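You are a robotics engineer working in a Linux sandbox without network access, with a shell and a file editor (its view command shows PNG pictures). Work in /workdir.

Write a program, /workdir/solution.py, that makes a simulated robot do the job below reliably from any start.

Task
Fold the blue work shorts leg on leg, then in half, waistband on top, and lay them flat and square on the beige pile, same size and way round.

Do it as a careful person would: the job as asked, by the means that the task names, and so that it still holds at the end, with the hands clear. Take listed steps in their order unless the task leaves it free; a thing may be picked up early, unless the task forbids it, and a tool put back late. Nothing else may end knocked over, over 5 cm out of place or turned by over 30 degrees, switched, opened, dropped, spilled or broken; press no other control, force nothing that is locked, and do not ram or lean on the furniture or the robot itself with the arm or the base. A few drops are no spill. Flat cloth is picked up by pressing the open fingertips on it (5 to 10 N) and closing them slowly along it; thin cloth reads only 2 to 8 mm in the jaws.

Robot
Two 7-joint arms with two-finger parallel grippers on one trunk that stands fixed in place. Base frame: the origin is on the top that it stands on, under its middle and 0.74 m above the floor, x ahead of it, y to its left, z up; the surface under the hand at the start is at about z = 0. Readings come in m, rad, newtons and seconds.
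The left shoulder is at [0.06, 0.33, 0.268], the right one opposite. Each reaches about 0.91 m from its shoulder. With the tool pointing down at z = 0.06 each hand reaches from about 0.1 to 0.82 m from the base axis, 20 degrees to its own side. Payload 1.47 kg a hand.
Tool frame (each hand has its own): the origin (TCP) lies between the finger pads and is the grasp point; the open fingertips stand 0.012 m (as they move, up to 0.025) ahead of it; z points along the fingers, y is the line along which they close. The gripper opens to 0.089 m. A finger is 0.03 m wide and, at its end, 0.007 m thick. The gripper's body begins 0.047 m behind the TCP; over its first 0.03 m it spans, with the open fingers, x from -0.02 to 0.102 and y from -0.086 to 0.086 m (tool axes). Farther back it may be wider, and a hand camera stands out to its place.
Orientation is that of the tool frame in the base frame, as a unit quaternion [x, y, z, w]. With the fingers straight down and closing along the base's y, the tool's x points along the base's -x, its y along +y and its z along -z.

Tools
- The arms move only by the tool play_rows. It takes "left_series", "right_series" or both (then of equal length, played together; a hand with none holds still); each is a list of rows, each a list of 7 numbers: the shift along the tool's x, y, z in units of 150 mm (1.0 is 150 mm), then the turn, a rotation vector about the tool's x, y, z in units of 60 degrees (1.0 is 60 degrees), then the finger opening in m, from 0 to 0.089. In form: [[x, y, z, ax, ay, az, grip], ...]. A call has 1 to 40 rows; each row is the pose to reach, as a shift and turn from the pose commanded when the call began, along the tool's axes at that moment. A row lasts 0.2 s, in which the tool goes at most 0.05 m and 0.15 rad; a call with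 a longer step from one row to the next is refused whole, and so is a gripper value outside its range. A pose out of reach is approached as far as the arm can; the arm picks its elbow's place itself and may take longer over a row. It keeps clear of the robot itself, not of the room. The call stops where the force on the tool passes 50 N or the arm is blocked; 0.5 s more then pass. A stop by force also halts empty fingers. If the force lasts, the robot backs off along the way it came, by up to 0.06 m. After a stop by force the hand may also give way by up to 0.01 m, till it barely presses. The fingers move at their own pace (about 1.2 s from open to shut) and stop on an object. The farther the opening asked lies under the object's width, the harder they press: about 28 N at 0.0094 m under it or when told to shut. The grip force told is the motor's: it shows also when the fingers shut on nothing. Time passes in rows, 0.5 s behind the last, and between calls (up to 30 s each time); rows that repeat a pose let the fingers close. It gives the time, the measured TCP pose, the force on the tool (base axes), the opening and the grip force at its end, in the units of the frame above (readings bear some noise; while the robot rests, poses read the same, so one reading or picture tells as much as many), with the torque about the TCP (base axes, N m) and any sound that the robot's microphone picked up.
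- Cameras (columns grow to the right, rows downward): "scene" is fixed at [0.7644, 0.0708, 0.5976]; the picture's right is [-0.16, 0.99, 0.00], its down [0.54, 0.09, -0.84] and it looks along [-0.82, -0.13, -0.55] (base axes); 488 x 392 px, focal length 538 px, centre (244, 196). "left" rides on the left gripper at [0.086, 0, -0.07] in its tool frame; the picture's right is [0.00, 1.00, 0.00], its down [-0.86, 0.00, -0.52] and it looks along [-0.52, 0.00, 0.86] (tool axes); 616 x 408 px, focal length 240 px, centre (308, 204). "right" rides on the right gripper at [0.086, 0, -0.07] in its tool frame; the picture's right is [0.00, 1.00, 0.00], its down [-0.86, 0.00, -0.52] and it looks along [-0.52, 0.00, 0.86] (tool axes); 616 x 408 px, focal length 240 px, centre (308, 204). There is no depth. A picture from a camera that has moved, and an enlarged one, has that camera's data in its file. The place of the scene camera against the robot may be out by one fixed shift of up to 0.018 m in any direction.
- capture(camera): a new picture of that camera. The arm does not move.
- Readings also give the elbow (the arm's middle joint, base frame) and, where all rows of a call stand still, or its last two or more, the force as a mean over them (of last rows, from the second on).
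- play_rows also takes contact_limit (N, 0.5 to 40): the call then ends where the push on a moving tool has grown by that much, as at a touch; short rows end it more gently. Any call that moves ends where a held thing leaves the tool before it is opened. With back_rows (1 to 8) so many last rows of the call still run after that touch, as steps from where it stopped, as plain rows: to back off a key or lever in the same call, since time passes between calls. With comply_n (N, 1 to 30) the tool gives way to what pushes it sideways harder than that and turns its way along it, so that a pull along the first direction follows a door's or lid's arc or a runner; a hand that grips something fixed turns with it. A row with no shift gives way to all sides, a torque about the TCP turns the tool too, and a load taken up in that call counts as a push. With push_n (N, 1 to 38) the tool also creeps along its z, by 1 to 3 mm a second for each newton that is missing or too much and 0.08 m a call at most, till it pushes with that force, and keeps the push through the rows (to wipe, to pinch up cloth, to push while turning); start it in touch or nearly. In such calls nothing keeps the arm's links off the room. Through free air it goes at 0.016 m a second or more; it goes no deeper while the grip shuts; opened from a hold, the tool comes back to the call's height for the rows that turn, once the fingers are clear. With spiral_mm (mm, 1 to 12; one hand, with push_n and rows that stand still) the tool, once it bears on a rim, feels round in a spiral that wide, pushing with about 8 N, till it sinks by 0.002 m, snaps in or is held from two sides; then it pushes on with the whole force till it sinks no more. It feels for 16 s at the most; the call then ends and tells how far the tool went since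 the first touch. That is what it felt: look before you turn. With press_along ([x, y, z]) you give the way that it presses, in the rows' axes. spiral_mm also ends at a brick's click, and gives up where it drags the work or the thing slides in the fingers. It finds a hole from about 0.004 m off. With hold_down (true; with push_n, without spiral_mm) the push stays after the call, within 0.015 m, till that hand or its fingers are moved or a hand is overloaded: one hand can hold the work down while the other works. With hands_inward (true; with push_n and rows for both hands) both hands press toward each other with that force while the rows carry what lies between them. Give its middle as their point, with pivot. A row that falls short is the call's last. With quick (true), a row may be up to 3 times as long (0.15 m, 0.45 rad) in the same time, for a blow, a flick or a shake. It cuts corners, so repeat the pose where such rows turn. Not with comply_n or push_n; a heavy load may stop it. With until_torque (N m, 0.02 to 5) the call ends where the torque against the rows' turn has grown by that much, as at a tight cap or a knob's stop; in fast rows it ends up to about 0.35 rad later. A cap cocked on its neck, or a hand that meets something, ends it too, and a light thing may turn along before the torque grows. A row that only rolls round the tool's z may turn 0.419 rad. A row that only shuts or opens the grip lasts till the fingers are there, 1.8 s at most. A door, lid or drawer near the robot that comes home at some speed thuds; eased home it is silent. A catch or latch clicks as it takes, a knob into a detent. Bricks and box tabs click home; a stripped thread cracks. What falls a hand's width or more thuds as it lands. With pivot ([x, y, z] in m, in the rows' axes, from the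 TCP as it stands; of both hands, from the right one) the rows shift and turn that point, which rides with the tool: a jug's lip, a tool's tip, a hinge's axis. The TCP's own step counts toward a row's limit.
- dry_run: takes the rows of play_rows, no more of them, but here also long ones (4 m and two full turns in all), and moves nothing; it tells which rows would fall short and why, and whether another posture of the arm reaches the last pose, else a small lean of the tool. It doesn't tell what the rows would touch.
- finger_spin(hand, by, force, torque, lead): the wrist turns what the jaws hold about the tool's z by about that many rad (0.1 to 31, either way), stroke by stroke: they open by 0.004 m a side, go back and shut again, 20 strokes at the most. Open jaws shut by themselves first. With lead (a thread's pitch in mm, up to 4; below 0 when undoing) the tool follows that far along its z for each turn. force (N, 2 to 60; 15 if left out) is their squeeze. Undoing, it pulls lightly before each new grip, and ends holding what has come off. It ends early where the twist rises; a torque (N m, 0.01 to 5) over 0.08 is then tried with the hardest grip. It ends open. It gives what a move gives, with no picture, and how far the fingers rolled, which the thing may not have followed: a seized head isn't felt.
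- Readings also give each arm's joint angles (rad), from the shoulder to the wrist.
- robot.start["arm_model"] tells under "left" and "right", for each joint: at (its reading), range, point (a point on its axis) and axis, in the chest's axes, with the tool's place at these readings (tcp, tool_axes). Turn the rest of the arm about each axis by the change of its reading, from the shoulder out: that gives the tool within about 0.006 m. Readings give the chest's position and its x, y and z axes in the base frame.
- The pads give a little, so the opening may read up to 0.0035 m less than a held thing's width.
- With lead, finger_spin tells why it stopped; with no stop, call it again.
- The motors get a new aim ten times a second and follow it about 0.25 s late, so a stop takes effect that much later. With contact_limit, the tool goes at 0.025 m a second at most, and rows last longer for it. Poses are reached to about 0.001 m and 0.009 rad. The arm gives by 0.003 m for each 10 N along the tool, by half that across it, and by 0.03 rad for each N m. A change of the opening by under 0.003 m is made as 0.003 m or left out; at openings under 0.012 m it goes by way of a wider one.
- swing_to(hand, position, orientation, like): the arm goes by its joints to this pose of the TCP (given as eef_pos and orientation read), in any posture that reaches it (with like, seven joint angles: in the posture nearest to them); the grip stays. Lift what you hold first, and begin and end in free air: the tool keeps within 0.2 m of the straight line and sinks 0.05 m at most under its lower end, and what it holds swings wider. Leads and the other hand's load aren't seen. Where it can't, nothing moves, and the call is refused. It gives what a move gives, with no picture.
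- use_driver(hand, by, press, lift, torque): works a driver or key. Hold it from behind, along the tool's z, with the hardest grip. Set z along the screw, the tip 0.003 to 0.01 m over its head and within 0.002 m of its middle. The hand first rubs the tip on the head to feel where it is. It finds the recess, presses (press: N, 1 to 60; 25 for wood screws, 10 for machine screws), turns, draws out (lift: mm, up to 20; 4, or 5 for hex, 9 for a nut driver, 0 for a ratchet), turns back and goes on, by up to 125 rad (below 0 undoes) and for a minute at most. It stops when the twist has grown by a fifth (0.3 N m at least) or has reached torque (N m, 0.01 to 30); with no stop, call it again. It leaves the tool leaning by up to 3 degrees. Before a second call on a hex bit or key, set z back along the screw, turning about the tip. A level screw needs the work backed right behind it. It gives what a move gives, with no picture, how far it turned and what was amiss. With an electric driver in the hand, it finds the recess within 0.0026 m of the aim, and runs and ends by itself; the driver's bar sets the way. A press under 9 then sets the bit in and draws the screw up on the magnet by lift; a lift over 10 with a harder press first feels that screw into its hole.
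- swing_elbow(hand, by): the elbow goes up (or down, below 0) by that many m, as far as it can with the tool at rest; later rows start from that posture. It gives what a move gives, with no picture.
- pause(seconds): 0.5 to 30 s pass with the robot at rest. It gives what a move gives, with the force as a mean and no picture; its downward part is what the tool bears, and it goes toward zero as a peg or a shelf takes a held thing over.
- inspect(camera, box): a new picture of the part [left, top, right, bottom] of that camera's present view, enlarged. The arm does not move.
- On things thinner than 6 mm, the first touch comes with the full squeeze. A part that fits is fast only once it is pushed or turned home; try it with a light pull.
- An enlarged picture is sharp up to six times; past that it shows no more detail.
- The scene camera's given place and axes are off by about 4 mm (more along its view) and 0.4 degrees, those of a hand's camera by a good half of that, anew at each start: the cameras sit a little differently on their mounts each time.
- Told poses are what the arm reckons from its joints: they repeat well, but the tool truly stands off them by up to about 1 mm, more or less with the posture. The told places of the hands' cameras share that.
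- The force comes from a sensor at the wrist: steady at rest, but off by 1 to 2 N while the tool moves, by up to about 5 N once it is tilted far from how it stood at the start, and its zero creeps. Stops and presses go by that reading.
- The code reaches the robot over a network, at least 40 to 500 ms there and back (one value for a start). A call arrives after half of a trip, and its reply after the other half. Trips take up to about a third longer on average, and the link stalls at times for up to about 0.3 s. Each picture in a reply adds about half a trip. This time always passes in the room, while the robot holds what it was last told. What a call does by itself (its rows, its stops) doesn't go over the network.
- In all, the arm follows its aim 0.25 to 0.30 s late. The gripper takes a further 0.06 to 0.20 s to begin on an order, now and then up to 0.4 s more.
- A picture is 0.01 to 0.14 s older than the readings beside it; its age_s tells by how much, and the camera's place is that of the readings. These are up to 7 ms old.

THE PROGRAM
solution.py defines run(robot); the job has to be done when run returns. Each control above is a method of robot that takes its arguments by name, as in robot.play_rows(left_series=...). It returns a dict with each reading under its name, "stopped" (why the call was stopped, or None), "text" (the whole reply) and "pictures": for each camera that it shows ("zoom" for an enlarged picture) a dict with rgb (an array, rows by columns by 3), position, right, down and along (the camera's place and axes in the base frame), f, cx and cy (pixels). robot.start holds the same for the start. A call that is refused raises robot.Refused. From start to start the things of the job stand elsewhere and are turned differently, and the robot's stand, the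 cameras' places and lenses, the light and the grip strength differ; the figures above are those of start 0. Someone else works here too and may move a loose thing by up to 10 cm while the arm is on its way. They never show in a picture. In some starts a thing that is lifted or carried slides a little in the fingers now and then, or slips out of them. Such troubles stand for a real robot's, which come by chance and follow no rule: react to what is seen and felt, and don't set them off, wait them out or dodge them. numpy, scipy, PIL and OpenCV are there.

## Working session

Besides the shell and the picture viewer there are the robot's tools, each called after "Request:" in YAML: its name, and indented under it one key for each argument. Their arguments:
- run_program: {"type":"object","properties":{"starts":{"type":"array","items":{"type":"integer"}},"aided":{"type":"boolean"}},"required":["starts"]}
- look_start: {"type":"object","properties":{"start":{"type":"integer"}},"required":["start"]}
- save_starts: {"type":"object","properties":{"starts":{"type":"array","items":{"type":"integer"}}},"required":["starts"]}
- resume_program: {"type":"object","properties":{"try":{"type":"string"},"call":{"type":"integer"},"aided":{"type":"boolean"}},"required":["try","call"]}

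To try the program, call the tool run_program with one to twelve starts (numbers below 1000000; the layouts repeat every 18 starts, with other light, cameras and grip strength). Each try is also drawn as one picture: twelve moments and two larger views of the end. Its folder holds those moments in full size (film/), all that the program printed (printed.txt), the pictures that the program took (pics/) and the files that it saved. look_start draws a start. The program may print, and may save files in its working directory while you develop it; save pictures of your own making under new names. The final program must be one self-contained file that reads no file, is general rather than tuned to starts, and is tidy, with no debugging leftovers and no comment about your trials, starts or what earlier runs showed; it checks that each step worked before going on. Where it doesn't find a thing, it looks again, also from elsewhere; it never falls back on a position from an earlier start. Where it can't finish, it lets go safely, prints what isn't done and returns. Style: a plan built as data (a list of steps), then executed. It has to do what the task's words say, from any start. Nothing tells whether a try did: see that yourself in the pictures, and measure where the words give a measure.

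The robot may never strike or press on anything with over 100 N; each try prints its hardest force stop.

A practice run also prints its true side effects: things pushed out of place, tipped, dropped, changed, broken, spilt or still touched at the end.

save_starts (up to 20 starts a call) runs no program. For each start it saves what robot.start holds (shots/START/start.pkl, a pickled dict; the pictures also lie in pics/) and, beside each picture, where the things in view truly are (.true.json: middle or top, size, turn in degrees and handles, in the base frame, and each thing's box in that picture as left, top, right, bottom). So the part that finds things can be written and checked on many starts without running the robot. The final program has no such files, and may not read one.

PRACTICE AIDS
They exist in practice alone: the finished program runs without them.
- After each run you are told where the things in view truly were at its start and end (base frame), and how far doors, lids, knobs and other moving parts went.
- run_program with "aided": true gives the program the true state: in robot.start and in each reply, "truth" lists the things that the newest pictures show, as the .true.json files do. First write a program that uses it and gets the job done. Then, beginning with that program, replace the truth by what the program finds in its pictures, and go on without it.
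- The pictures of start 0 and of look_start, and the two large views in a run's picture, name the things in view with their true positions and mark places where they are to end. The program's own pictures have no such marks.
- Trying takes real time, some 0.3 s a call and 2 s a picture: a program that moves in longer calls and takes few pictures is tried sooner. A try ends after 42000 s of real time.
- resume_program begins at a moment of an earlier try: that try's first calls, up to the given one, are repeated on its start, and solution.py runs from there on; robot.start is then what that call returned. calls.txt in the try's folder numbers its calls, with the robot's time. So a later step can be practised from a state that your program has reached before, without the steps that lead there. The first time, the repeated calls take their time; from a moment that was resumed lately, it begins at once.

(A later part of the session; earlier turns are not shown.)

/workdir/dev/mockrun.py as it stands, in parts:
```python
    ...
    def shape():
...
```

View /tmp/m.png

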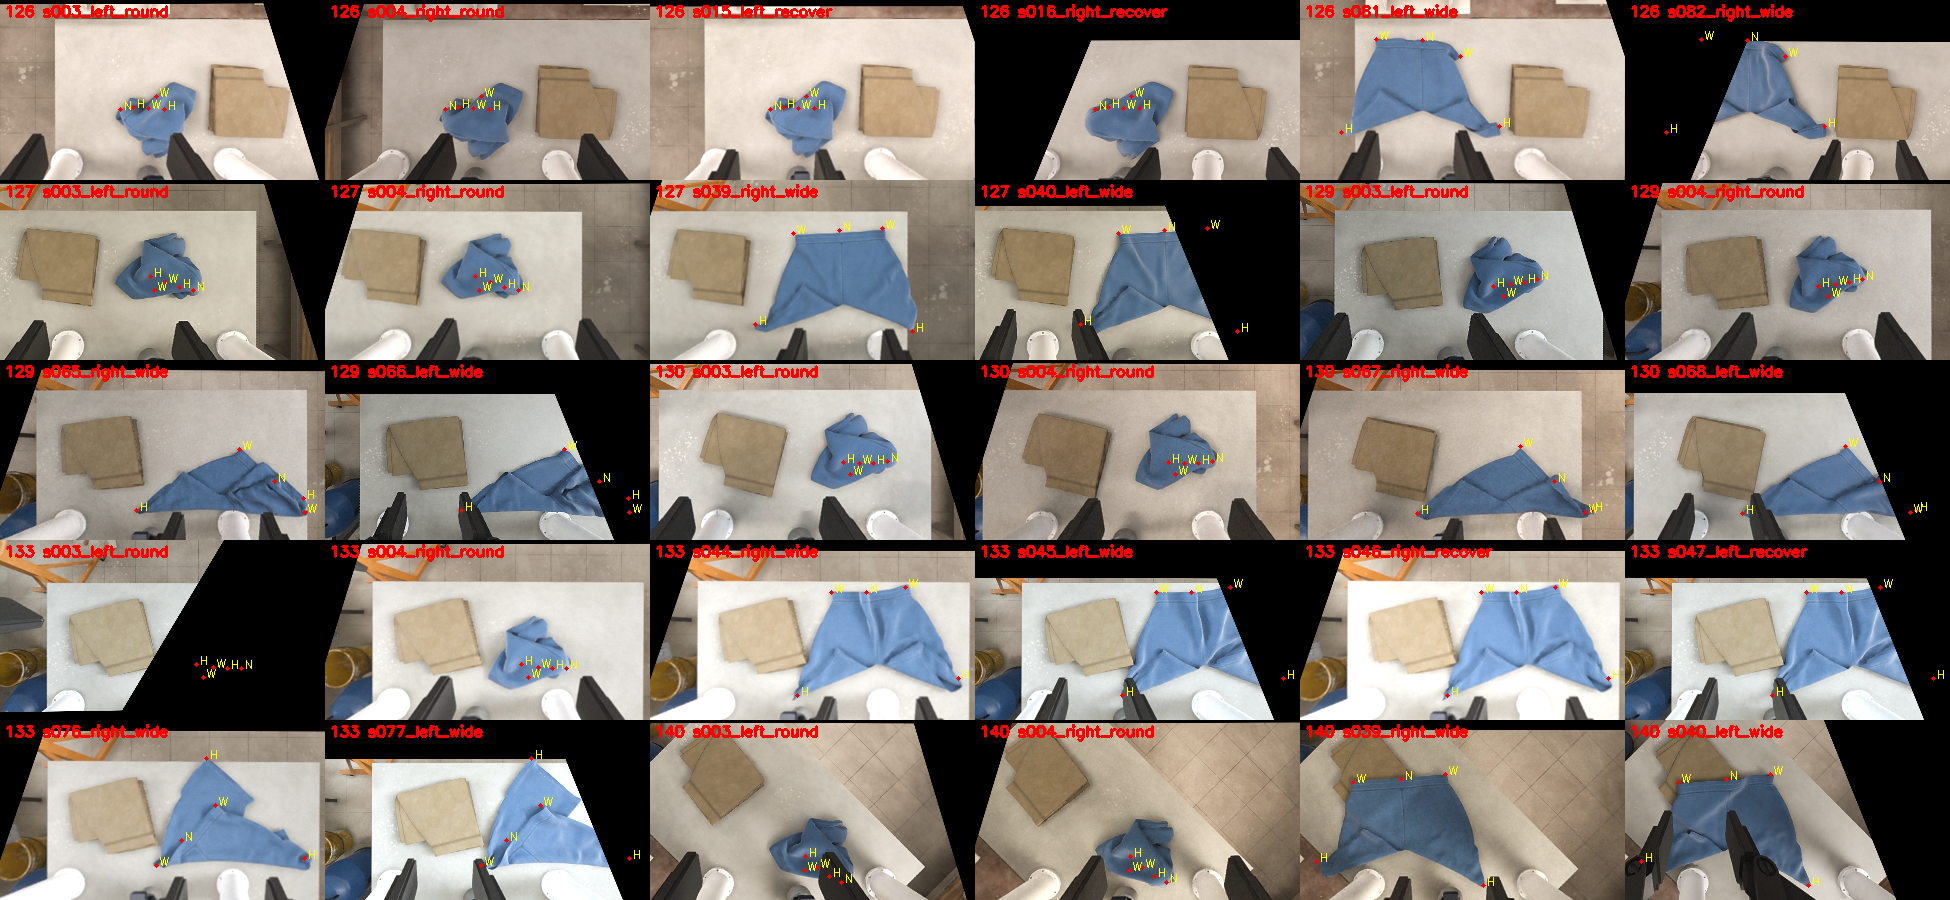

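```bash
cd /workdir; cat dev/mont.py; grep "\] pic" runs/012_start129/log.txt | cut -c1-250 | head -30;  grep "\] pic" runs/012_start130/log.txt | cut -c1-250 | head -30
```

```text
import sys, glob, cv2, numpy as np, os
# usage: mont.py run_dir_glob pattern [cols] [width]
d = sorted(glob.glob(f"/workdir/runs/{sys.argv[1]}*"))[-1]
pat = sys.argv[2] if len(sys.argv) > 2 else "pics/*.png"
fs = [f for f in sorted(glob.glob(d + "/" + pat)) if not os.path.basename(f).startswith("000_")]
cols = int(sys.argv[3]) if len(sys.argv) > 3 else 4
W = int(sys.argv[4]) if len(sys.argv) > 4 else 480
if len(sys.argv) > 5:
    a, b = sys.argv[5].split(":"); fs = fs[int(a) if a else None:int(b) if b else None]
ims = [cv2.imread(f) for f in fs]
H = int(max(W * i.shape[0] / i.shape[1] for i in ims))
M = np.zeros((H * ((len(ims) + cols - 1) // cols), W * cols, 3), np.uint8)
for k, (f, i) in enumerate(zip(fs, ims)):
    i = cv2.resize(i, (W, int(W * i.shape[0] / i.shape[1])), interpolation=cv2.INTER_AREA)
    i = np.clip(i * 1.25, 0, 255).astype(np.uint8)
    cv2.putText(i, os.path.basename(f)[:-4], (4, 16), 0, 0.55, (0, 255, 255), 2)
    M[k // cols * H:k // cols * H + i.shape[0], k % cols * W:(k % cols + 1) * W] = i
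cv2.imwrite("/tmp/m.png", M); print(d, len(fs))
[3 t7.3] pic s003_left_round {'own_corners': [[0.296, -0.174, 0.002], [0.308, -0.298, 0.001], [0.302, -0.24, 0.013], [0.253, -0.213, 0.001]], 'neck': [0.323, -0.351, 0.034], 'lies_open': 0.24, 'top_z': 0.086}
[4 t7.3] pic s004_right_round {'own_corners': [[0.296, -0.174, 0.002], [0.308, -0.298, 0.001], [0.302, -0.24, 0.013], [0.253, -0.213, 0.001]], 'neck': [0.323, -0.351, 0.034], 'lies_open': 0.24, 'top_z': 0.086}
[14 t30.0] pic s014_left_hang {'own_corners': [[0.51, -0.189, 0.581], [0.417, -0.184, 0.233], [0.409, -0.333, 0.329], [0.337, -0.211, 0.593]], 'neck': [0.326, -0.291, 0.5], 'lies_open': 0.12, 'top_z': 0.799}
[17 t33.4] pic s017_left_hang {'own_corners': [[0.507, -0.188, 0.581], [0.408, -0.184, 0.233], [0.405, -0.332, 0.329], [0.335, -0.209, 0.594]], 'neck': [0.323, -0.291, 0.501], 'lies_open': 0.12, 'top_z': 0.799}
[19 t36.6] pic s019_left_hang {'own_corners': [[0.508, -0.189, 0.58], [0.409, -0.184, 0.233], [0.403, -0.333, 0.329], [0.336, -0.209, 0.594]], 'neck': [0.323, -0.291, 0.501], 'lies_open': 0.12, 'top_z': 0.799}
[26 t55.2] pic s026_right_hang {'own_corners': [[0.317, -0.233, 0.383], [0.29, -0.193, 0.879], [0.275, -0.172, 0.576], [0.306, -0.285, 0.392]], 'neck': [0.388, -0.175, 0.5], 'lies_open': 0.12, 'top_z': 0.895}
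[28 t57.5] pic s028_right_hang {'own_corners': [[0.319, -0.23, 0.383], [0.29, -0.193, 0.879], [0.274, -0.171, 0.576], [0.313, -0.284, 0.392]], 'neck': [0.386, -0.171, 0.5], 'lies_open': 0.12, 'top_z': 0.895}
[30 t60.0] pic s030_right_hang {'own_corners': [[0.315, -0.223, 0.384], [0.29, -0.193, 0.879], [0.279, -0.169, 0.576], [0.31, -0.277, 0.391]], 'neck': [0.383, -0.167, 0.501], 'lies_open': 0.12, 'top_z': 0.895}
[37 t75.6] pic s037_right_hang {'own_corners': [[0.312, -0.227, 0.361], [0.317, -0.181, 0.878], [0.298, -0.19, 0.546], [0.291, -0.278, 0.371]], 'neck': [0.392, -0.197, 0.473], 'lies_open': 0.11, 'top_z': 0.902}
[39 t78.5] pic s039_right_hang {'own_corners': [[0.314, -0.226, 0.361], [0.317, -0.181, 0.878], [0.299, -0.19, 0.546], [0.292, -0.278, 0.371]], 'neck': [0.394, -0.197, 0.473], 'lies_open': 0.11, 'top_z': 0.902}
[41 t80.7] pic s041_right_hang {'own_corners': [[0.314, -0.226, 0.361], [0.317, -0.181, 0.878], [0.298, -0.19, 0.546], [0.293, -0.278, 0.371]], 'neck': [0.393, -0.196, 0.473], 'lies_open': 0.11, 'top_z': 0.902}
[47 t100.4] pic s047_left_hang {'own_corners': [[0.459, -0.242, 0.844], [0.333, -0.286, 0.184], [0.558, -0.251, 0.511], [0.41, -0.258, 0.866]], 'neck': [0.494, -0.238, 0.697], 'lies_open': 0.09, 'top_z': 0.867}
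[50 t103.8] pic s050_left_hang {'own_corners': [[0.459, -0.242, 0.843], [0.324, -0.316, 0.188], [0.554, -0.282, 0.512], [0.41, -0.258, 0.866]], 'neck': [0.494, -0.246, 0.697], 'lies_open': 0.09, 'top_z': 0.867}
[52 t107.2] pic s052_left_hang {'own_corners': [[0.459, -0.242, 0.843], [0.322, -0.316, 0.188], [0.55, -0.285, 0.511], [0.41, -0.258, 0.866]], 'neck': [0.494, -0.246, 0.697], 'lies_open': 0.09, 'top_z': 0.867}
[65 t140.1] pic s065_right_wide {'own_corners': [[0.165, -0.615, 0.003], [0.118, 0.055, 0.018], [0.362, -0.359, 0.002], [0.112, -0.616, 0.029]], 'neck': [0.234, -0.496, 0.001], 'lies_open': 0.44, 'top_z': 0.058}
[66 t140.1] pic s066_left_wide {'own_corners': [[0.165, -0.615, 0.003], [0.118, 0.055, 0.018], [0.362, -0.359, 0.002], [0.112, -0.616, 0.029]], 'neck': [0.234, -0.496, 0.001], 'lies_open': 0.44, 'top_z': 0.058}
[3 t7.5] pic s003_left_round {'own_corners': [[0.311, -0.172, 0.002], [0.306, -0.296, 0.001], [0.307, -0.239, 0.013], [0.262, -0.204, 0.001]], 'neck': [0.314, -0.351, 0.034], 'lies_open': 0.24, 'top_z': 0.086}
[4 t7.5] pic s004_right_round {'own_corners': [[0.311, -0.172, 0.002], [0.306, -0.296, 0.001], [0.307, -0.239, 0.013], [0.262, -0.204, 0.001]], 'neck': [0.314, -0.351, 0.034], 'lies_open': 0.24, 'top_z': 0.086}
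[13 t32.0] pic s013_left_hang {'own_corners': [[0.401, -0.124, 0.612], [0.373, -0.124, 0.253], [0.467, -0.239, 0.329], [0.334, -0.121, 0.599]], 'neck': [0.361, -0.264, 0.493], 'lies_open': 0.11, 'top_z': 0.812}
[15 t34.3] pic s015_left_hang {'own_corners': [[0.4, -0.123, 0.613], [0.37, -0.122, 0.253], [0.466, -0.234, 0.329], [0.335, -0.119, 0.6]], 'neck': [0.361, -0.26, 0.492], 'lies_open': 0.11, 'top_z': 0.812}
[17 t36.5] pic s017_left_hang {'own_corners': [[0.401, -0.124, 0.612], [0.373, -0.119, 0.253], [0.464, -0.237, 0.329], [0.335, -0.12, 0.599]], 'neck': [0.359, -0.262, 0.493], 'lies_open': 0.11, 'top_z': 0.812}
[24 t56.8] pic s024_right_hang {'own_corners': [[0.325, -0.274, 0.331], [0.33, -0.182, 0.883], [0.276, -0.252, 0.529], [0.307, -0.283, 0.352]], 'neck': [0.368, -0.153, 0.461], 'lies_open': 0.11, 'top_z': 0.888}
[26 t59.7] pic s026_right_hang {'own_corners': [[0.35, -0.225, 0.327], [0.33, -0.181, 0.883], [0.294, -0.23, 0.522], [0.332, -0.239, 0.346]], 'neck': [0.391, -0.126, 0.468], 'lies_open': 0.1, 'top_z': 0.888}
[28 t62.4] pic s028_right_hang {'own_corners': [[0.346, -0.255, 0.328], [0.33, -0.181, 0.883], [0.288, -0.246, 0.526], [0.329, -0.268, 0.348]], 'neck': [0.375, -0.14, 0.464], 'lies_open': 0.11, 'top_z': 0.889}
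[35 t78.0] pic s035_right_hang {'own_corners': [[0.342, -0.245, 0.305], [0.349, -0.175, 0.864], [0.286, -0.248, 0.507], [0.323, -0.258, 0.326]], 'neck': [0.381, -0.137, 0.445], 'lies_open': 0.1, 'top_z': 0.886}
[37 t80.0] pic s037_right_hang {'own_corners': [[0.341, -0.244, 0.306], [0.349, -0.174, 0.864], [0.285, -0.247, 0.507], [0.323, -0.256, 0.326]], 'neck': [0.382, -0.137, 0.445], 'lies_open': 0.1, 'top_z': 0.886}
[39 t82.1] pic s039_right_hang {'own_corners': [[0.341, -0.246, 0.306], [0.349, -0.175, 0.864], [0.284, -0.247, 0.507], [0.323, -0.258, 0.326]], 'neck': [0.381, -0.137, 0.445], 'lies_open': 0.1, 'top_z': 0.887}
[46 t101.3] pic s046_left_hang {'own_corners': [[0.416, -0.203, 0.878], [0.301, -0.193, 0.184], [0.453, -0.092, 0.502], [0.397, -0.199, 0.862]], 'neck': [0.435, -0.153, 0.689], 'lies_open': 0.1, 'top_z': 0.883}
[49 t105.8] pic s049_left_hang {'own_corners': [[0.416, -0.203, 0.878], [0.303, -0.214, 0.184], [0.458, -0.098, 0.501], [0.397, -0.199, 0.862]], 'neck': [0.436, -0.155, 0.688], 'lies_open': 0.1, 'top_z': 0.883}
[51 t108.5] pic s051_left_hang {'own_corners': [[0.416, -0.203, 0.878], [0.301, -0.216, 0.184], [0.461, -0.1, 0.501], [0.397, -0.199, 0.862]], 'neck': [0.437, -0.156, 0.688], 'lies_open': 0.11, 'top_z': 0.883}
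[67 t143.9] pic s067_right_wide {'own_corners': [[0.12, -0.565, 0.016], [0.106, 0.129, 0.015], [0.372, -0.28, 0.008], [0.111, -0.54, 0.026]], 'neck': [0.233, -0.419, 0.001], 'lies_open': 0.42, 'top_z': 0.059}
[68 t143.9] pic s068_left_wide {'own_corners': [[0.12, -0.565, 0.016], [0.106, 0.129, 0.015], [0.372, -0.28, 0.008], [0.111, -0.54, 0.026]], 'neck': [0.233, -0.419, 0.001], 'lies_open': 0.42, 'top_z': 0.059}
```

```bash
cd /workdir; python3 - <<'E'
import cv2,glob,numpy as np,os
fs=[]
for s,ns in ((129,(14,19,26,28,30,41)),(130,(13,17,24,26,28,39))):
    for n in ns: fs+=glob.glob(f'runs/012_start{s}/s{n:03d}_*.png')
ims=[]
for f in fs:
    i=cv2.imread(f); i=cv2.resize(i,(616,408)); i=np.clip(i*1.3,0,255).astype(np.uint8); cv2.putText(i,f[9:-4],(4,16),0,0.55,(0,255,255),2); ims.append(i)
cv2.imwrite('/tmp/m.png',np.vstack([np.hstack(ims[k:k+3]) for k in range(0,12,3)]))
E
ls runs/012_start129 runs/012_start129/film | head -80
```

```text
runs/012_start129:
calls.txt
film
film.png
log.txt
pics
printed.txt
s003_left_round.pkl
s003_left_round.png
s004_right_round.pkl
s004_right_round.png
s014_left_hang.pkl
s014_left_hang.png
s017_left_hang.pkl
s017_left_hang.png
s019_left_hang.pkl
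s019_left_hang.png
s026_right_hang.pkl
s026_right_hang.png
s028_right_hang.pkl
s028_right_hang.png
s030_right_hang.pkl
s030_right_hang.png
s037_right_hang.pkl
s037_right_hang.png
s039_right_hang.pkl
s039_right_hang.png
s041_right_hang.pkl
s041_right_hang.png
s047_left_hang.pkl
s047_left_hang.png
s050_left_hang.pkl
s050_left_hang.png
s052_left_hang.pkl
s052_left_hang.png
s065_right_wide.pkl
s065_right_wide.png
s066_left_wide.pkl
s066_left_wide.png
solution.py
state066.pk

runs/012_start129/film:
00_0s.png
01_13s.png
02_26s.png
03_37s.png
04_50s.png
05_64s.png
06_70s.png
07_81s.png
08_96s.png
09_111s.png
10_132s.png
11_141s.png
```

View /tmp/m.png

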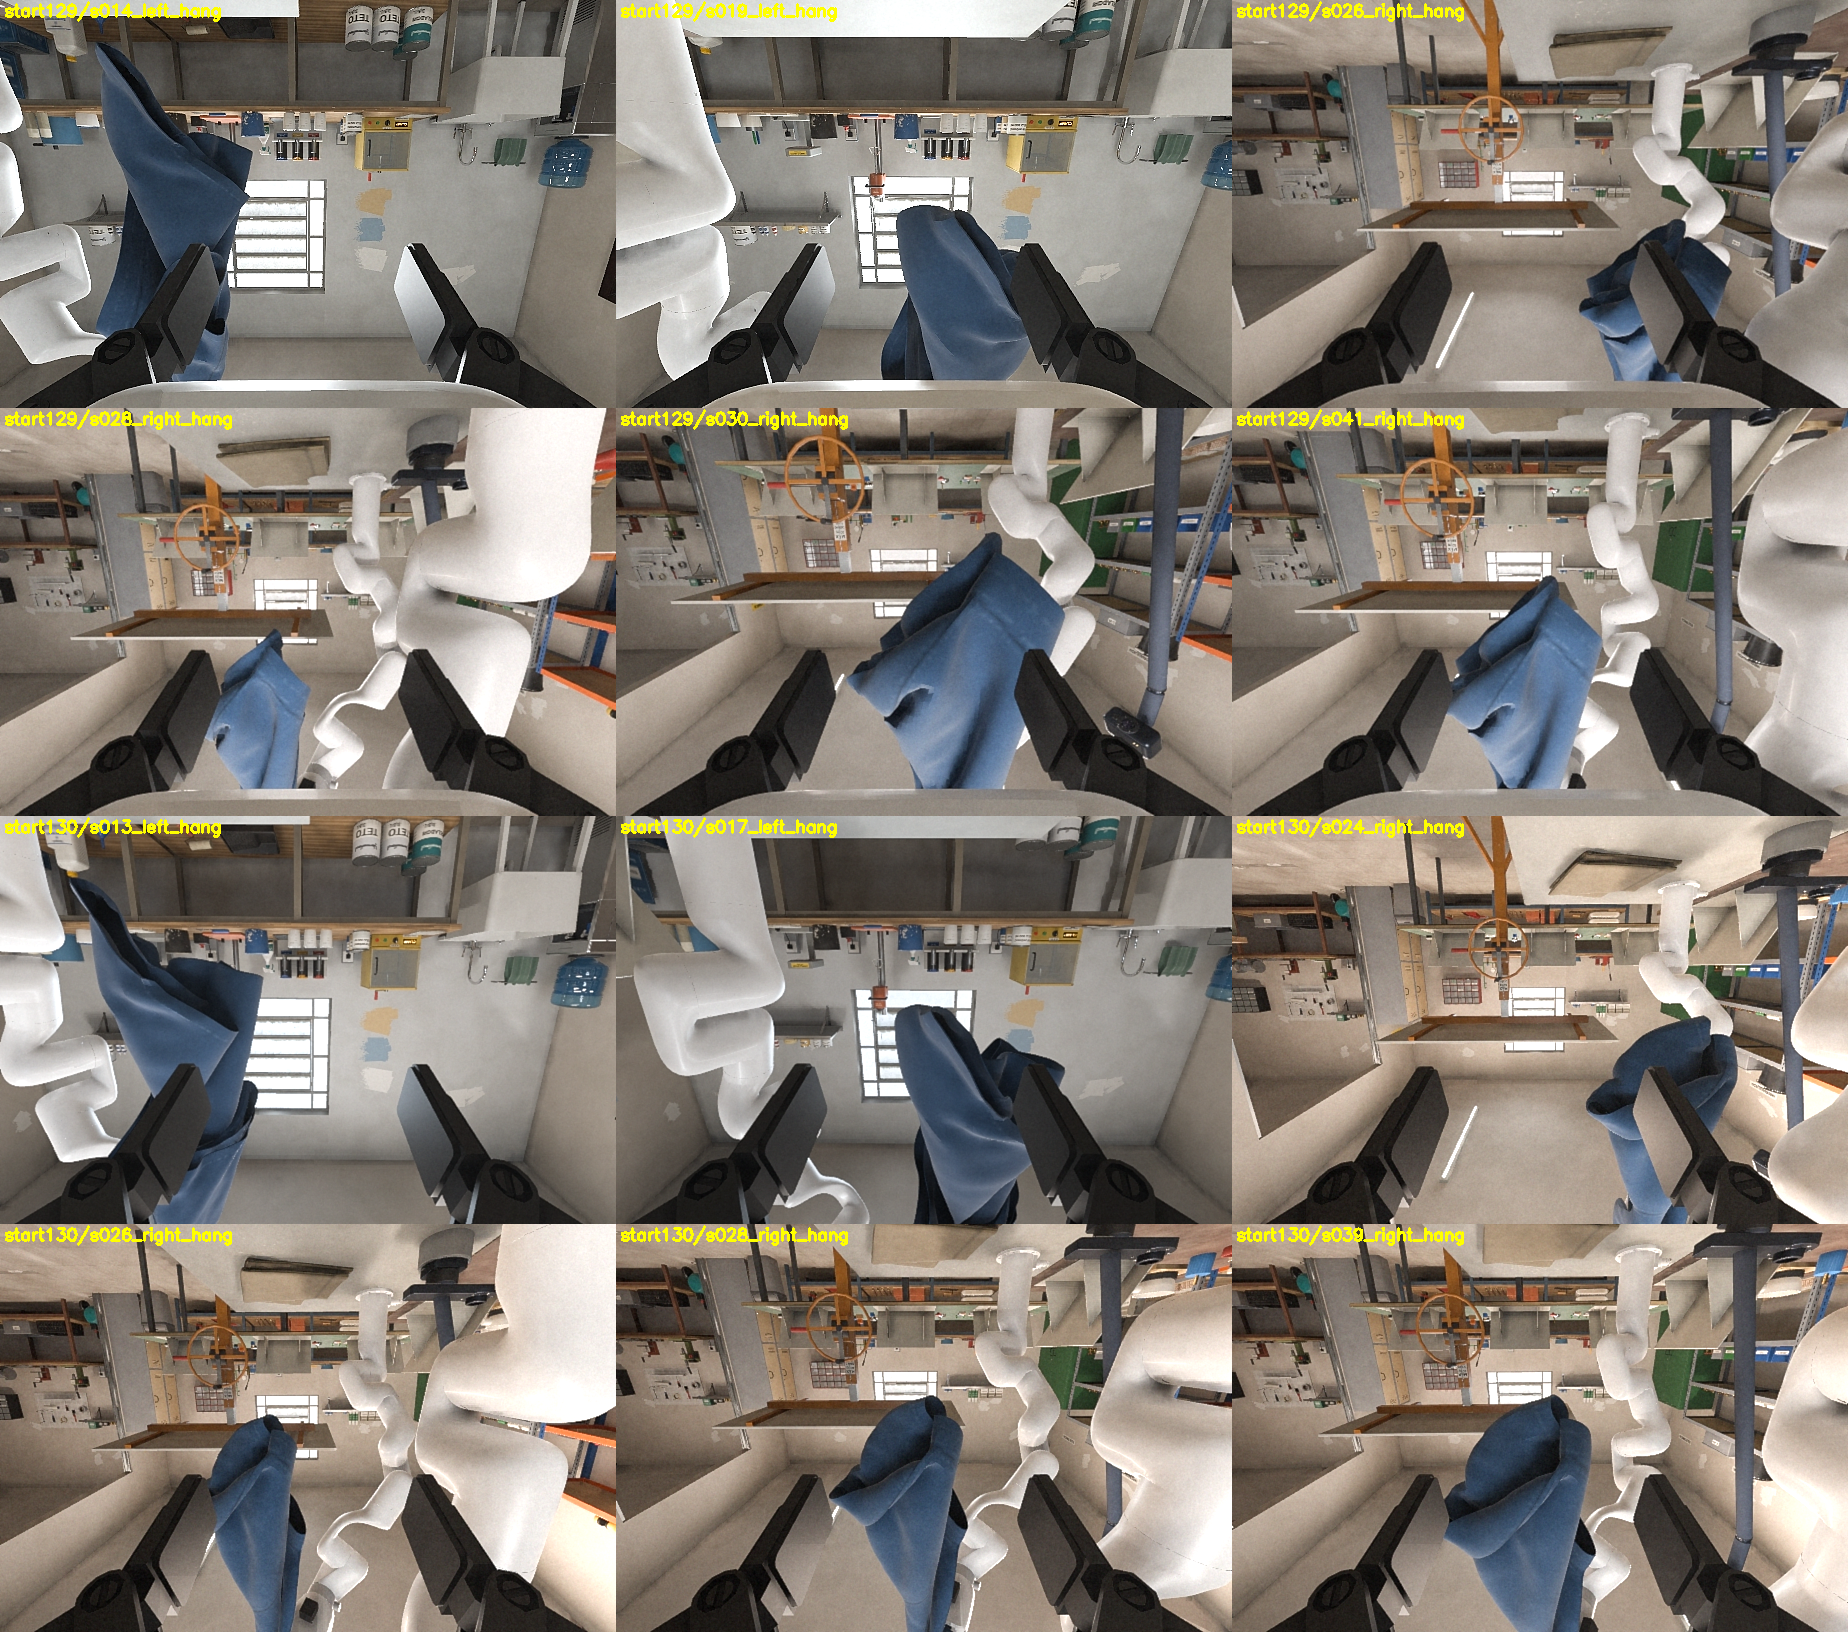

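```bash
cd /workdir; python3 - <<'E'
import cv2,glob,numpy as np,os
fs=sorted(glob.glob('runs/012_start129/film/*'))[3:9]+sorted(glob.glob('runs/012_start130/film/*'))[3:9]
ims=[]
for f in fs:
    i=cv2.imread(f); print(i.shape); i=cv2.resize(i,(640,int(640*i.shape[0]/i.shape[1]))); cv2.putText(i,f[9:-4],(4,16),0,0.55,(0,255,255),2); ims.append(i)
cv2.imwrite('/tmp/m.png',np.vstack([np.hstack(ims[k:k+3]) for k in range(0,12,3)]))
E
sed -n '/\[21 /,/\[30 /p' runs/012_start129/log.txt | cut -c1-330 | grep -v pic
```

```text
(400, 640, 3)
(400, 640, 3)
(400, 640, 3)
(400, 640, 3)
(400, 640, 3)
(400, 640, 3)
(400, 640, 3)
(400, 640, 3)
(400, 640, 3)
(400, 640, 3)
(400, 640, 3)
(400, 640, 3)
[21 t43.6]   . play_rows 1 l p[ 0.398 -0.229  0.265] F[-0.2, 0.4, 0.5] w0.0032 q[-1.18 -0.66  1.84  2.08  2.28  1.25  1.06] 
[21 t43.6]   .. left joints allow a turn about the tool's z of: [1.745, -2.094]
[21 t43.6] took 3.2
[21 t43.6] span 0.5339558127785483
[22 t45.0]   . swing_elbow 0.019762211335588642 l p[ 0.398 -0.229  0.265] F[-0.1, 0.3, 0.5] w0.0032 q[-1.24 -0.58  1.92  2.07  2.24  1.18  1.01] 
[23 t50.4]   . play_rows 23 l p[ 0.311 -0.214  0.859] F[-0.2, -0.4, -1.4] w0.0036 q[-1.14 -0.81  0.95  1.02  1.89  0.89 -0.56] r p[ 0.314 -0.423  0.61 ] F[-0.4, 0.9, 1.9] w0.0032 q[ 0.01 -0.01 -0.86  0.95  0.72  2.55  1.26] 
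[23 t50.4]   .. left joints allow a turn about the tool's z of: [2.618, -3.491] | right joints allow a turn about the tool's z of: [1.745, -5.934]
[24 t52.6]   . play_rows 1 r p[ 0.314 -0.424  0.609] F[-0.2, 0.4, 1.6] w0.0888 q[ 0.01 -0.02 -0.86  0.96  0.72  2.55  1.26] 
[24 t52.6]   .. right joints allow a turn about the tool's z of: [1.745, -5.934]
[25 t55.2]   . play_rows 5 r p[ 0.516 -0.494  0.331] F[0.1, 1.1, 3.0] w0.0888 q[-0.3   0.68 -0.75  1.3   1.23  2.38  0.79] 
[25 t55.2]   .. right joints allow a turn about the tool's z of: [2.269, -3.84]
[27 t57.5]   . play_rows 4 r p[ 0.265 -0.494  0.329] F[0.0, 1.0, 3.2] w0.0888 q[-0.2   0.13 -1.    1.96  0.55  2.3   0.4 ] 
[27 t57.5]   .. right joints allow a turn about the tool's z of: [3.316, -3.491]
[28 t57.5] tip1 [ 0.373 -0.233  0.42 ]
[29 t60.0]   . play_rows 6 r p[ 0.372 -0.371  0.439] F[0.1, 0.8, 2.8] w0.0888 q[ 0.05 -0.16 -0.81  1.99  0.94  2.15  1.02] 
[29 t60.0]   .. right joints allow a turn about the tool's z of: [1.92, -5.411]
```

View /tmp/m.png

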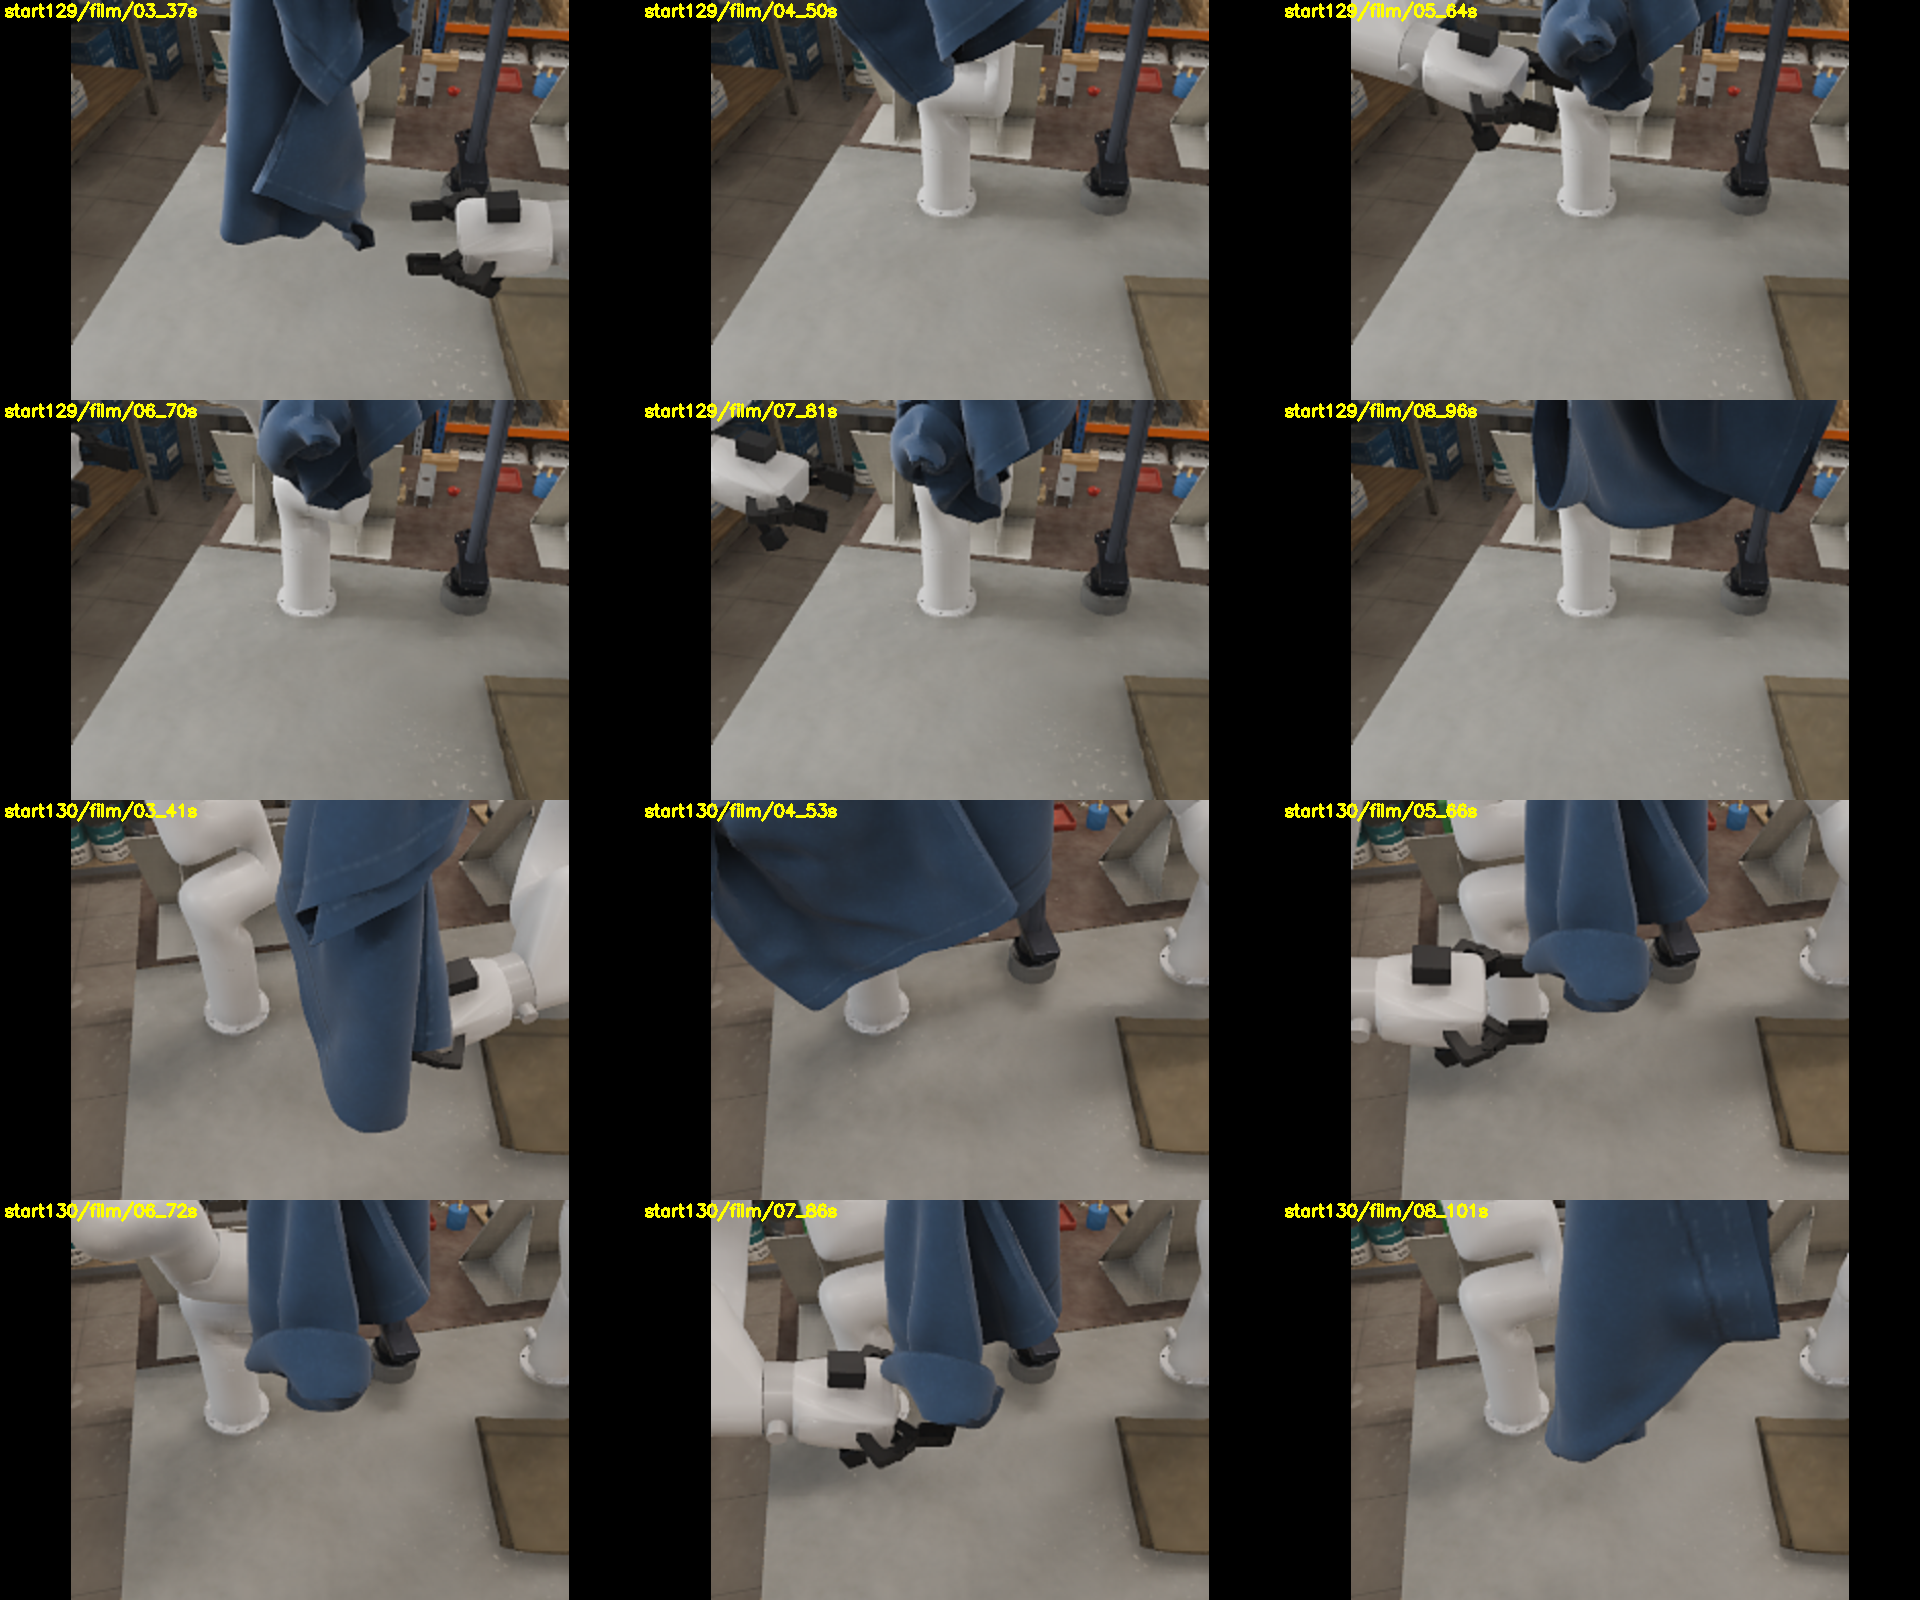

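```bash
cd /workdir; python3 - <<'E'
import glob,pickle,numpy as np,os
np.set_printoptions(precision=2,suppress=True,linewidth=200)
for d in sorted(glob.glob('runs/01[012]_*')):
    print(d); last=None
    for f in sorted(glob.glob(d+'/s*.pkl')):
        p=pickle.load(open(f,'rb')); B=[t for t in p.get('truth') or [] if 'blue' in t['name']]
        if not B or B[0]['top_z']<0.7: continue
        L=p['last']; h=max(('left','right'),key=lambda h:L[h+'_eef_pos'][2]); top=np.array(L[h+'_eef_pos'])
        c=np.array(B[0]['own_corners']+[B[0]['neck']]); dz=top[2]-c[:,2]
        if last is not None and abs(dz-last).max()<0.01: continue
        last=dz
        print('   ',os.path.basename(f)[:-4],h,'w',L[h+'_width'],'drop H1,H2,Wa,Wb,N',dz,'lowest two apart',np.linalg.norm(np.subtract(*c[np.argsort(dz)[-2:],:2])).round(2))
E
```

```text
runs/010_start1
    s002_scene_hang right w 0.0039 drop H1,H2,Wa,Wb,N [0.32 0.4  0.29 0.19 0.17] lowest two apart 0.06
    s004_scene_hang right w 0.0039 drop H1,H2,Wa,Wb,N [0.49 0.12 0.4  0.51 0.41] lowest two apart 0.13
runs/010_start19
    s002_scene_hang right w 0.0032 drop H1,H2,Wa,Wb,N [0.21 0.22 0.41 0.42 0.36] lowest two apart 0.08
    s004_scene_hang right w 0.0043 drop H1,H2,Wa,Wb,N [0.37 0.59 0.34 0.02 0.15] lowest two apart 0.08
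runs/010_start37
    s002_scene_hang right w 0.0057 drop H1,H2,Wa,Wb,N [0.13 0.53 0.45 0.22 0.29] lowest two apart 0.17
    s004_scene_hang right w 0.0023 drop H1,H2,Wa,Wb,N [ 0.69 -0.01  0.43  0.65  0.55] lowest two apart 0.07
runs/010_start55
    s002_scene_hang right w 0.0057 drop H1,H2,Wa,Wb,N [0.27 0.55 0.4  0.06 0.22] lowest two apart 0.11
    s004_scene_hang right w 0.0039 drop H1,H2,Wa,Wb,N [0.5  0.18 0.3  0.47 0.35] lowest two apart 0.13
runs/010_start73
    s002_scene_hang right w 0.0068 drop H1,H2,Wa,Wb,N [0.47 0.32 0.09 0.17 0.03] lowest two apart 0.05
    s004_scene_hang right w 0.004 drop H1,H2,Wa,Wb,N [0.22 0.49 0.51 0.43 0.43] lowest two apart 0.13
runs/010_start91
    s002_scene_hang right w 0.004 drop H1,H2,Wa,Wb,N [0.31 0.38 0.34 0.28 0.23] lowest two apart 0.12
runs/011_start110
    s012_left_tipA right w 0.002 drop H1,H2,Wa,Wb,N [0.46 0.29 0.43 0.45 0.37] lowest two apart 0.05
    s022_right_tipB left w 0.0075 drop H1,H2,Wa,Wb,N [-0.01  0.64  0.3  -0.04  0.11] lowest two apart 0.17
runs/011_start21
    s014_left_tipA right w 0.006 drop H1,H2,Wa,Wb,N [0.15 0.55 0.48 0.2  0.31] lowest two apart 0.15
    s028_right_tipB left w 0.0039 drop H1,H2,Wa,Wb,N [ 0.67 -0.03  0.4   0.63  0.5 ] lowest two apart 0.1
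runs/011_start43
    s013_left_tipA right w 0.0036 drop H1,H2,Wa,Wb,N [0.4  0.41 0.26 0.24 0.13] lowest two apart 0.04
    s024_right_tipB left w 0.0048 drop H1,H2,Wa,Wb,N [ 0.01 -0.02  0.37  0.4   0.48] lowest two apart 0.14
    s045_left_tipB right w 0.0044 drop H1,H2,Wa,Wb,N [ 0.55  0.52  0.13  0.15 -0.02] lowest two apart 0.15
runs/011_start55
    s012_left_tipA right w 0.0031 drop H1,H2,Wa,Wb,N [0.21 0.25 0.43 0.44 0.39] lowest two apart 0.08
    s022_right_tipB left w 0.0065 drop H1,H2,Wa,Wb,N [ 0.32  0.48  0.02 -0.04  0.11] lowest two apart 0.05
    s042_left_tipB right w 0.006 drop H1,H2,Wa,Wb,N [ 0.56 -0.02  0.45  0.57  0.49] lowest two apart 0.16
    s044_left_tipB right w 0.006 drop H1,H2,Wa,Wb,N [ 0.58 -0.02  0.45  0.57  0.49] lowest two apart 0.16
runs/011_start76
    s013_left_tipA right w 0.0032 drop H1,H2,Wa,Wb,N [0.22 0.57 0.48 0.19 0.3 ] lowest two apart 0.14
    s027_right_tipB left w 0.004 drop H1,H2,Wa,Wb,N [ 0.67 -0.03  0.39  0.63  0.49] lowest two apart 0.04
runs/011_start90
    s012_right_tipA left w 0.0027 drop H1,H2,Wa,Wb,N [0.42 0.24 0.39 0.43 0.35] lowest two apart 0.04
    s022_left_tipB right w 0.0053 drop H1,H2,Wa,Wb,N [ 0.04  0.47  0.01 -0.01  0.13] lowest two apart 0.07
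runs/012_start126
    s023_right_hang left w 0.0065 drop H1,H2,Wa,Wb,N [0.48 0.51 0.14 0.1  0.01] lowest two apart 0.1
    s033_left_hang right w 0.0043 drop H1,H2,Wa,Wb,N [0.01 0.03 0.47 0.46 0.51] lowest two apart 0.14
    s043_right_hang left w 0.0032 drop H1,H2,Wa,Wb,N [0.63 0.52 0.04 0.27 0.09] lowest two apart 0.17
    s063_left_hang right w 0.0024 drop H1,H2,Wa,Wb,N [-0.02  0.67  0.65  0.46  0.54] lowest two apart 0.13
runs/012_start127
    s012_left_hang right w 0.0064 drop H1,H2,Wa,Wb,N [0.23 0.54 0.45 0.18 0.28] lowest two apart 0.13
    s022_right_hang left w 0.0031 drop H1,H2,Wa,Wb,N [ 0.68 -0.03  0.43  0.64  0.52] lowest two apart 0.13
runs/012_start129
    s014_left_hang right w 0.0084 drop H1,H2,Wa,Wb,N [0.22 0.57 0.47 0.21 0.3 ] lowest two apart 0.15
    s026_right_hang left w 0.0036 drop H1,H2,Wa,Wb,N [ 0.48 -0.02  0.28  0.47  0.36] lowest two apart 0.05
    s037_right_hang left w 0.0032 drop H1,H2,Wa,Wb,N [ 0.5  -0.02  0.31  0.49  0.39] lowest two apart 0.06
    s047_left_hang right w 0.004 drop H1,H2,Wa,Wb,N [ 0.02  0.68  0.35 -0.01  0.16] lowest two apart 0.23
runs/012_start130
    s013_left_hang right w 0.0044 drop H1,H2,Wa,Wb,N [0.19 0.54 0.47 0.2  0.3 ] lowest two apart 0.15
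    s024_right_hang left w 0.0027 drop H1,H2,Wa,Wb,N [ 0.53 -0.02  0.33  0.51  0.4 ] lowest two apart 0.02
    s035_right_hang left w 0.0027 drop H1,H2,Wa,Wb,N [ 0.55 -0.    0.35  0.53  0.41] lowest two apart 0.02
    s046_left_hang right w 0.0056 drop H1,H2,Wa,Wb,N [-0.02  0.68  0.36 -0.    0.17] lowest two apart 0.18
runs/012_start133
    s014_left_hang right w 0.0028 drop H1,H2,Wa,Wb,N [0.22 0.52 0.44 0.21 0.29] lowest two apart 0.14
    s026_right_hang left w 0.0037 drop H1,H2,Wa,Wb,N [ 0.68 -0.02  0.42  0.64  0.51] lowest two apart 0.09
    s057_left_hang right w 0.0037 drop H1,H2,Wa,Wb,N [0.68 0.02 0.46 0.65 0.54] lowest two apart 0.17
runs/012_start140
    s012_left_hang right w 0.0056 drop H1,H2,Wa,Wb,N [0.15 0.53 0.45 0.2  0.28] lowest two apart 0.11
    s022_right_hang left w 0.0036 drop H1,H2,Wa,Wb,N [ 0.69 -0.02  0.41  0.64  0.5 ] lowest two apart 0.13
```

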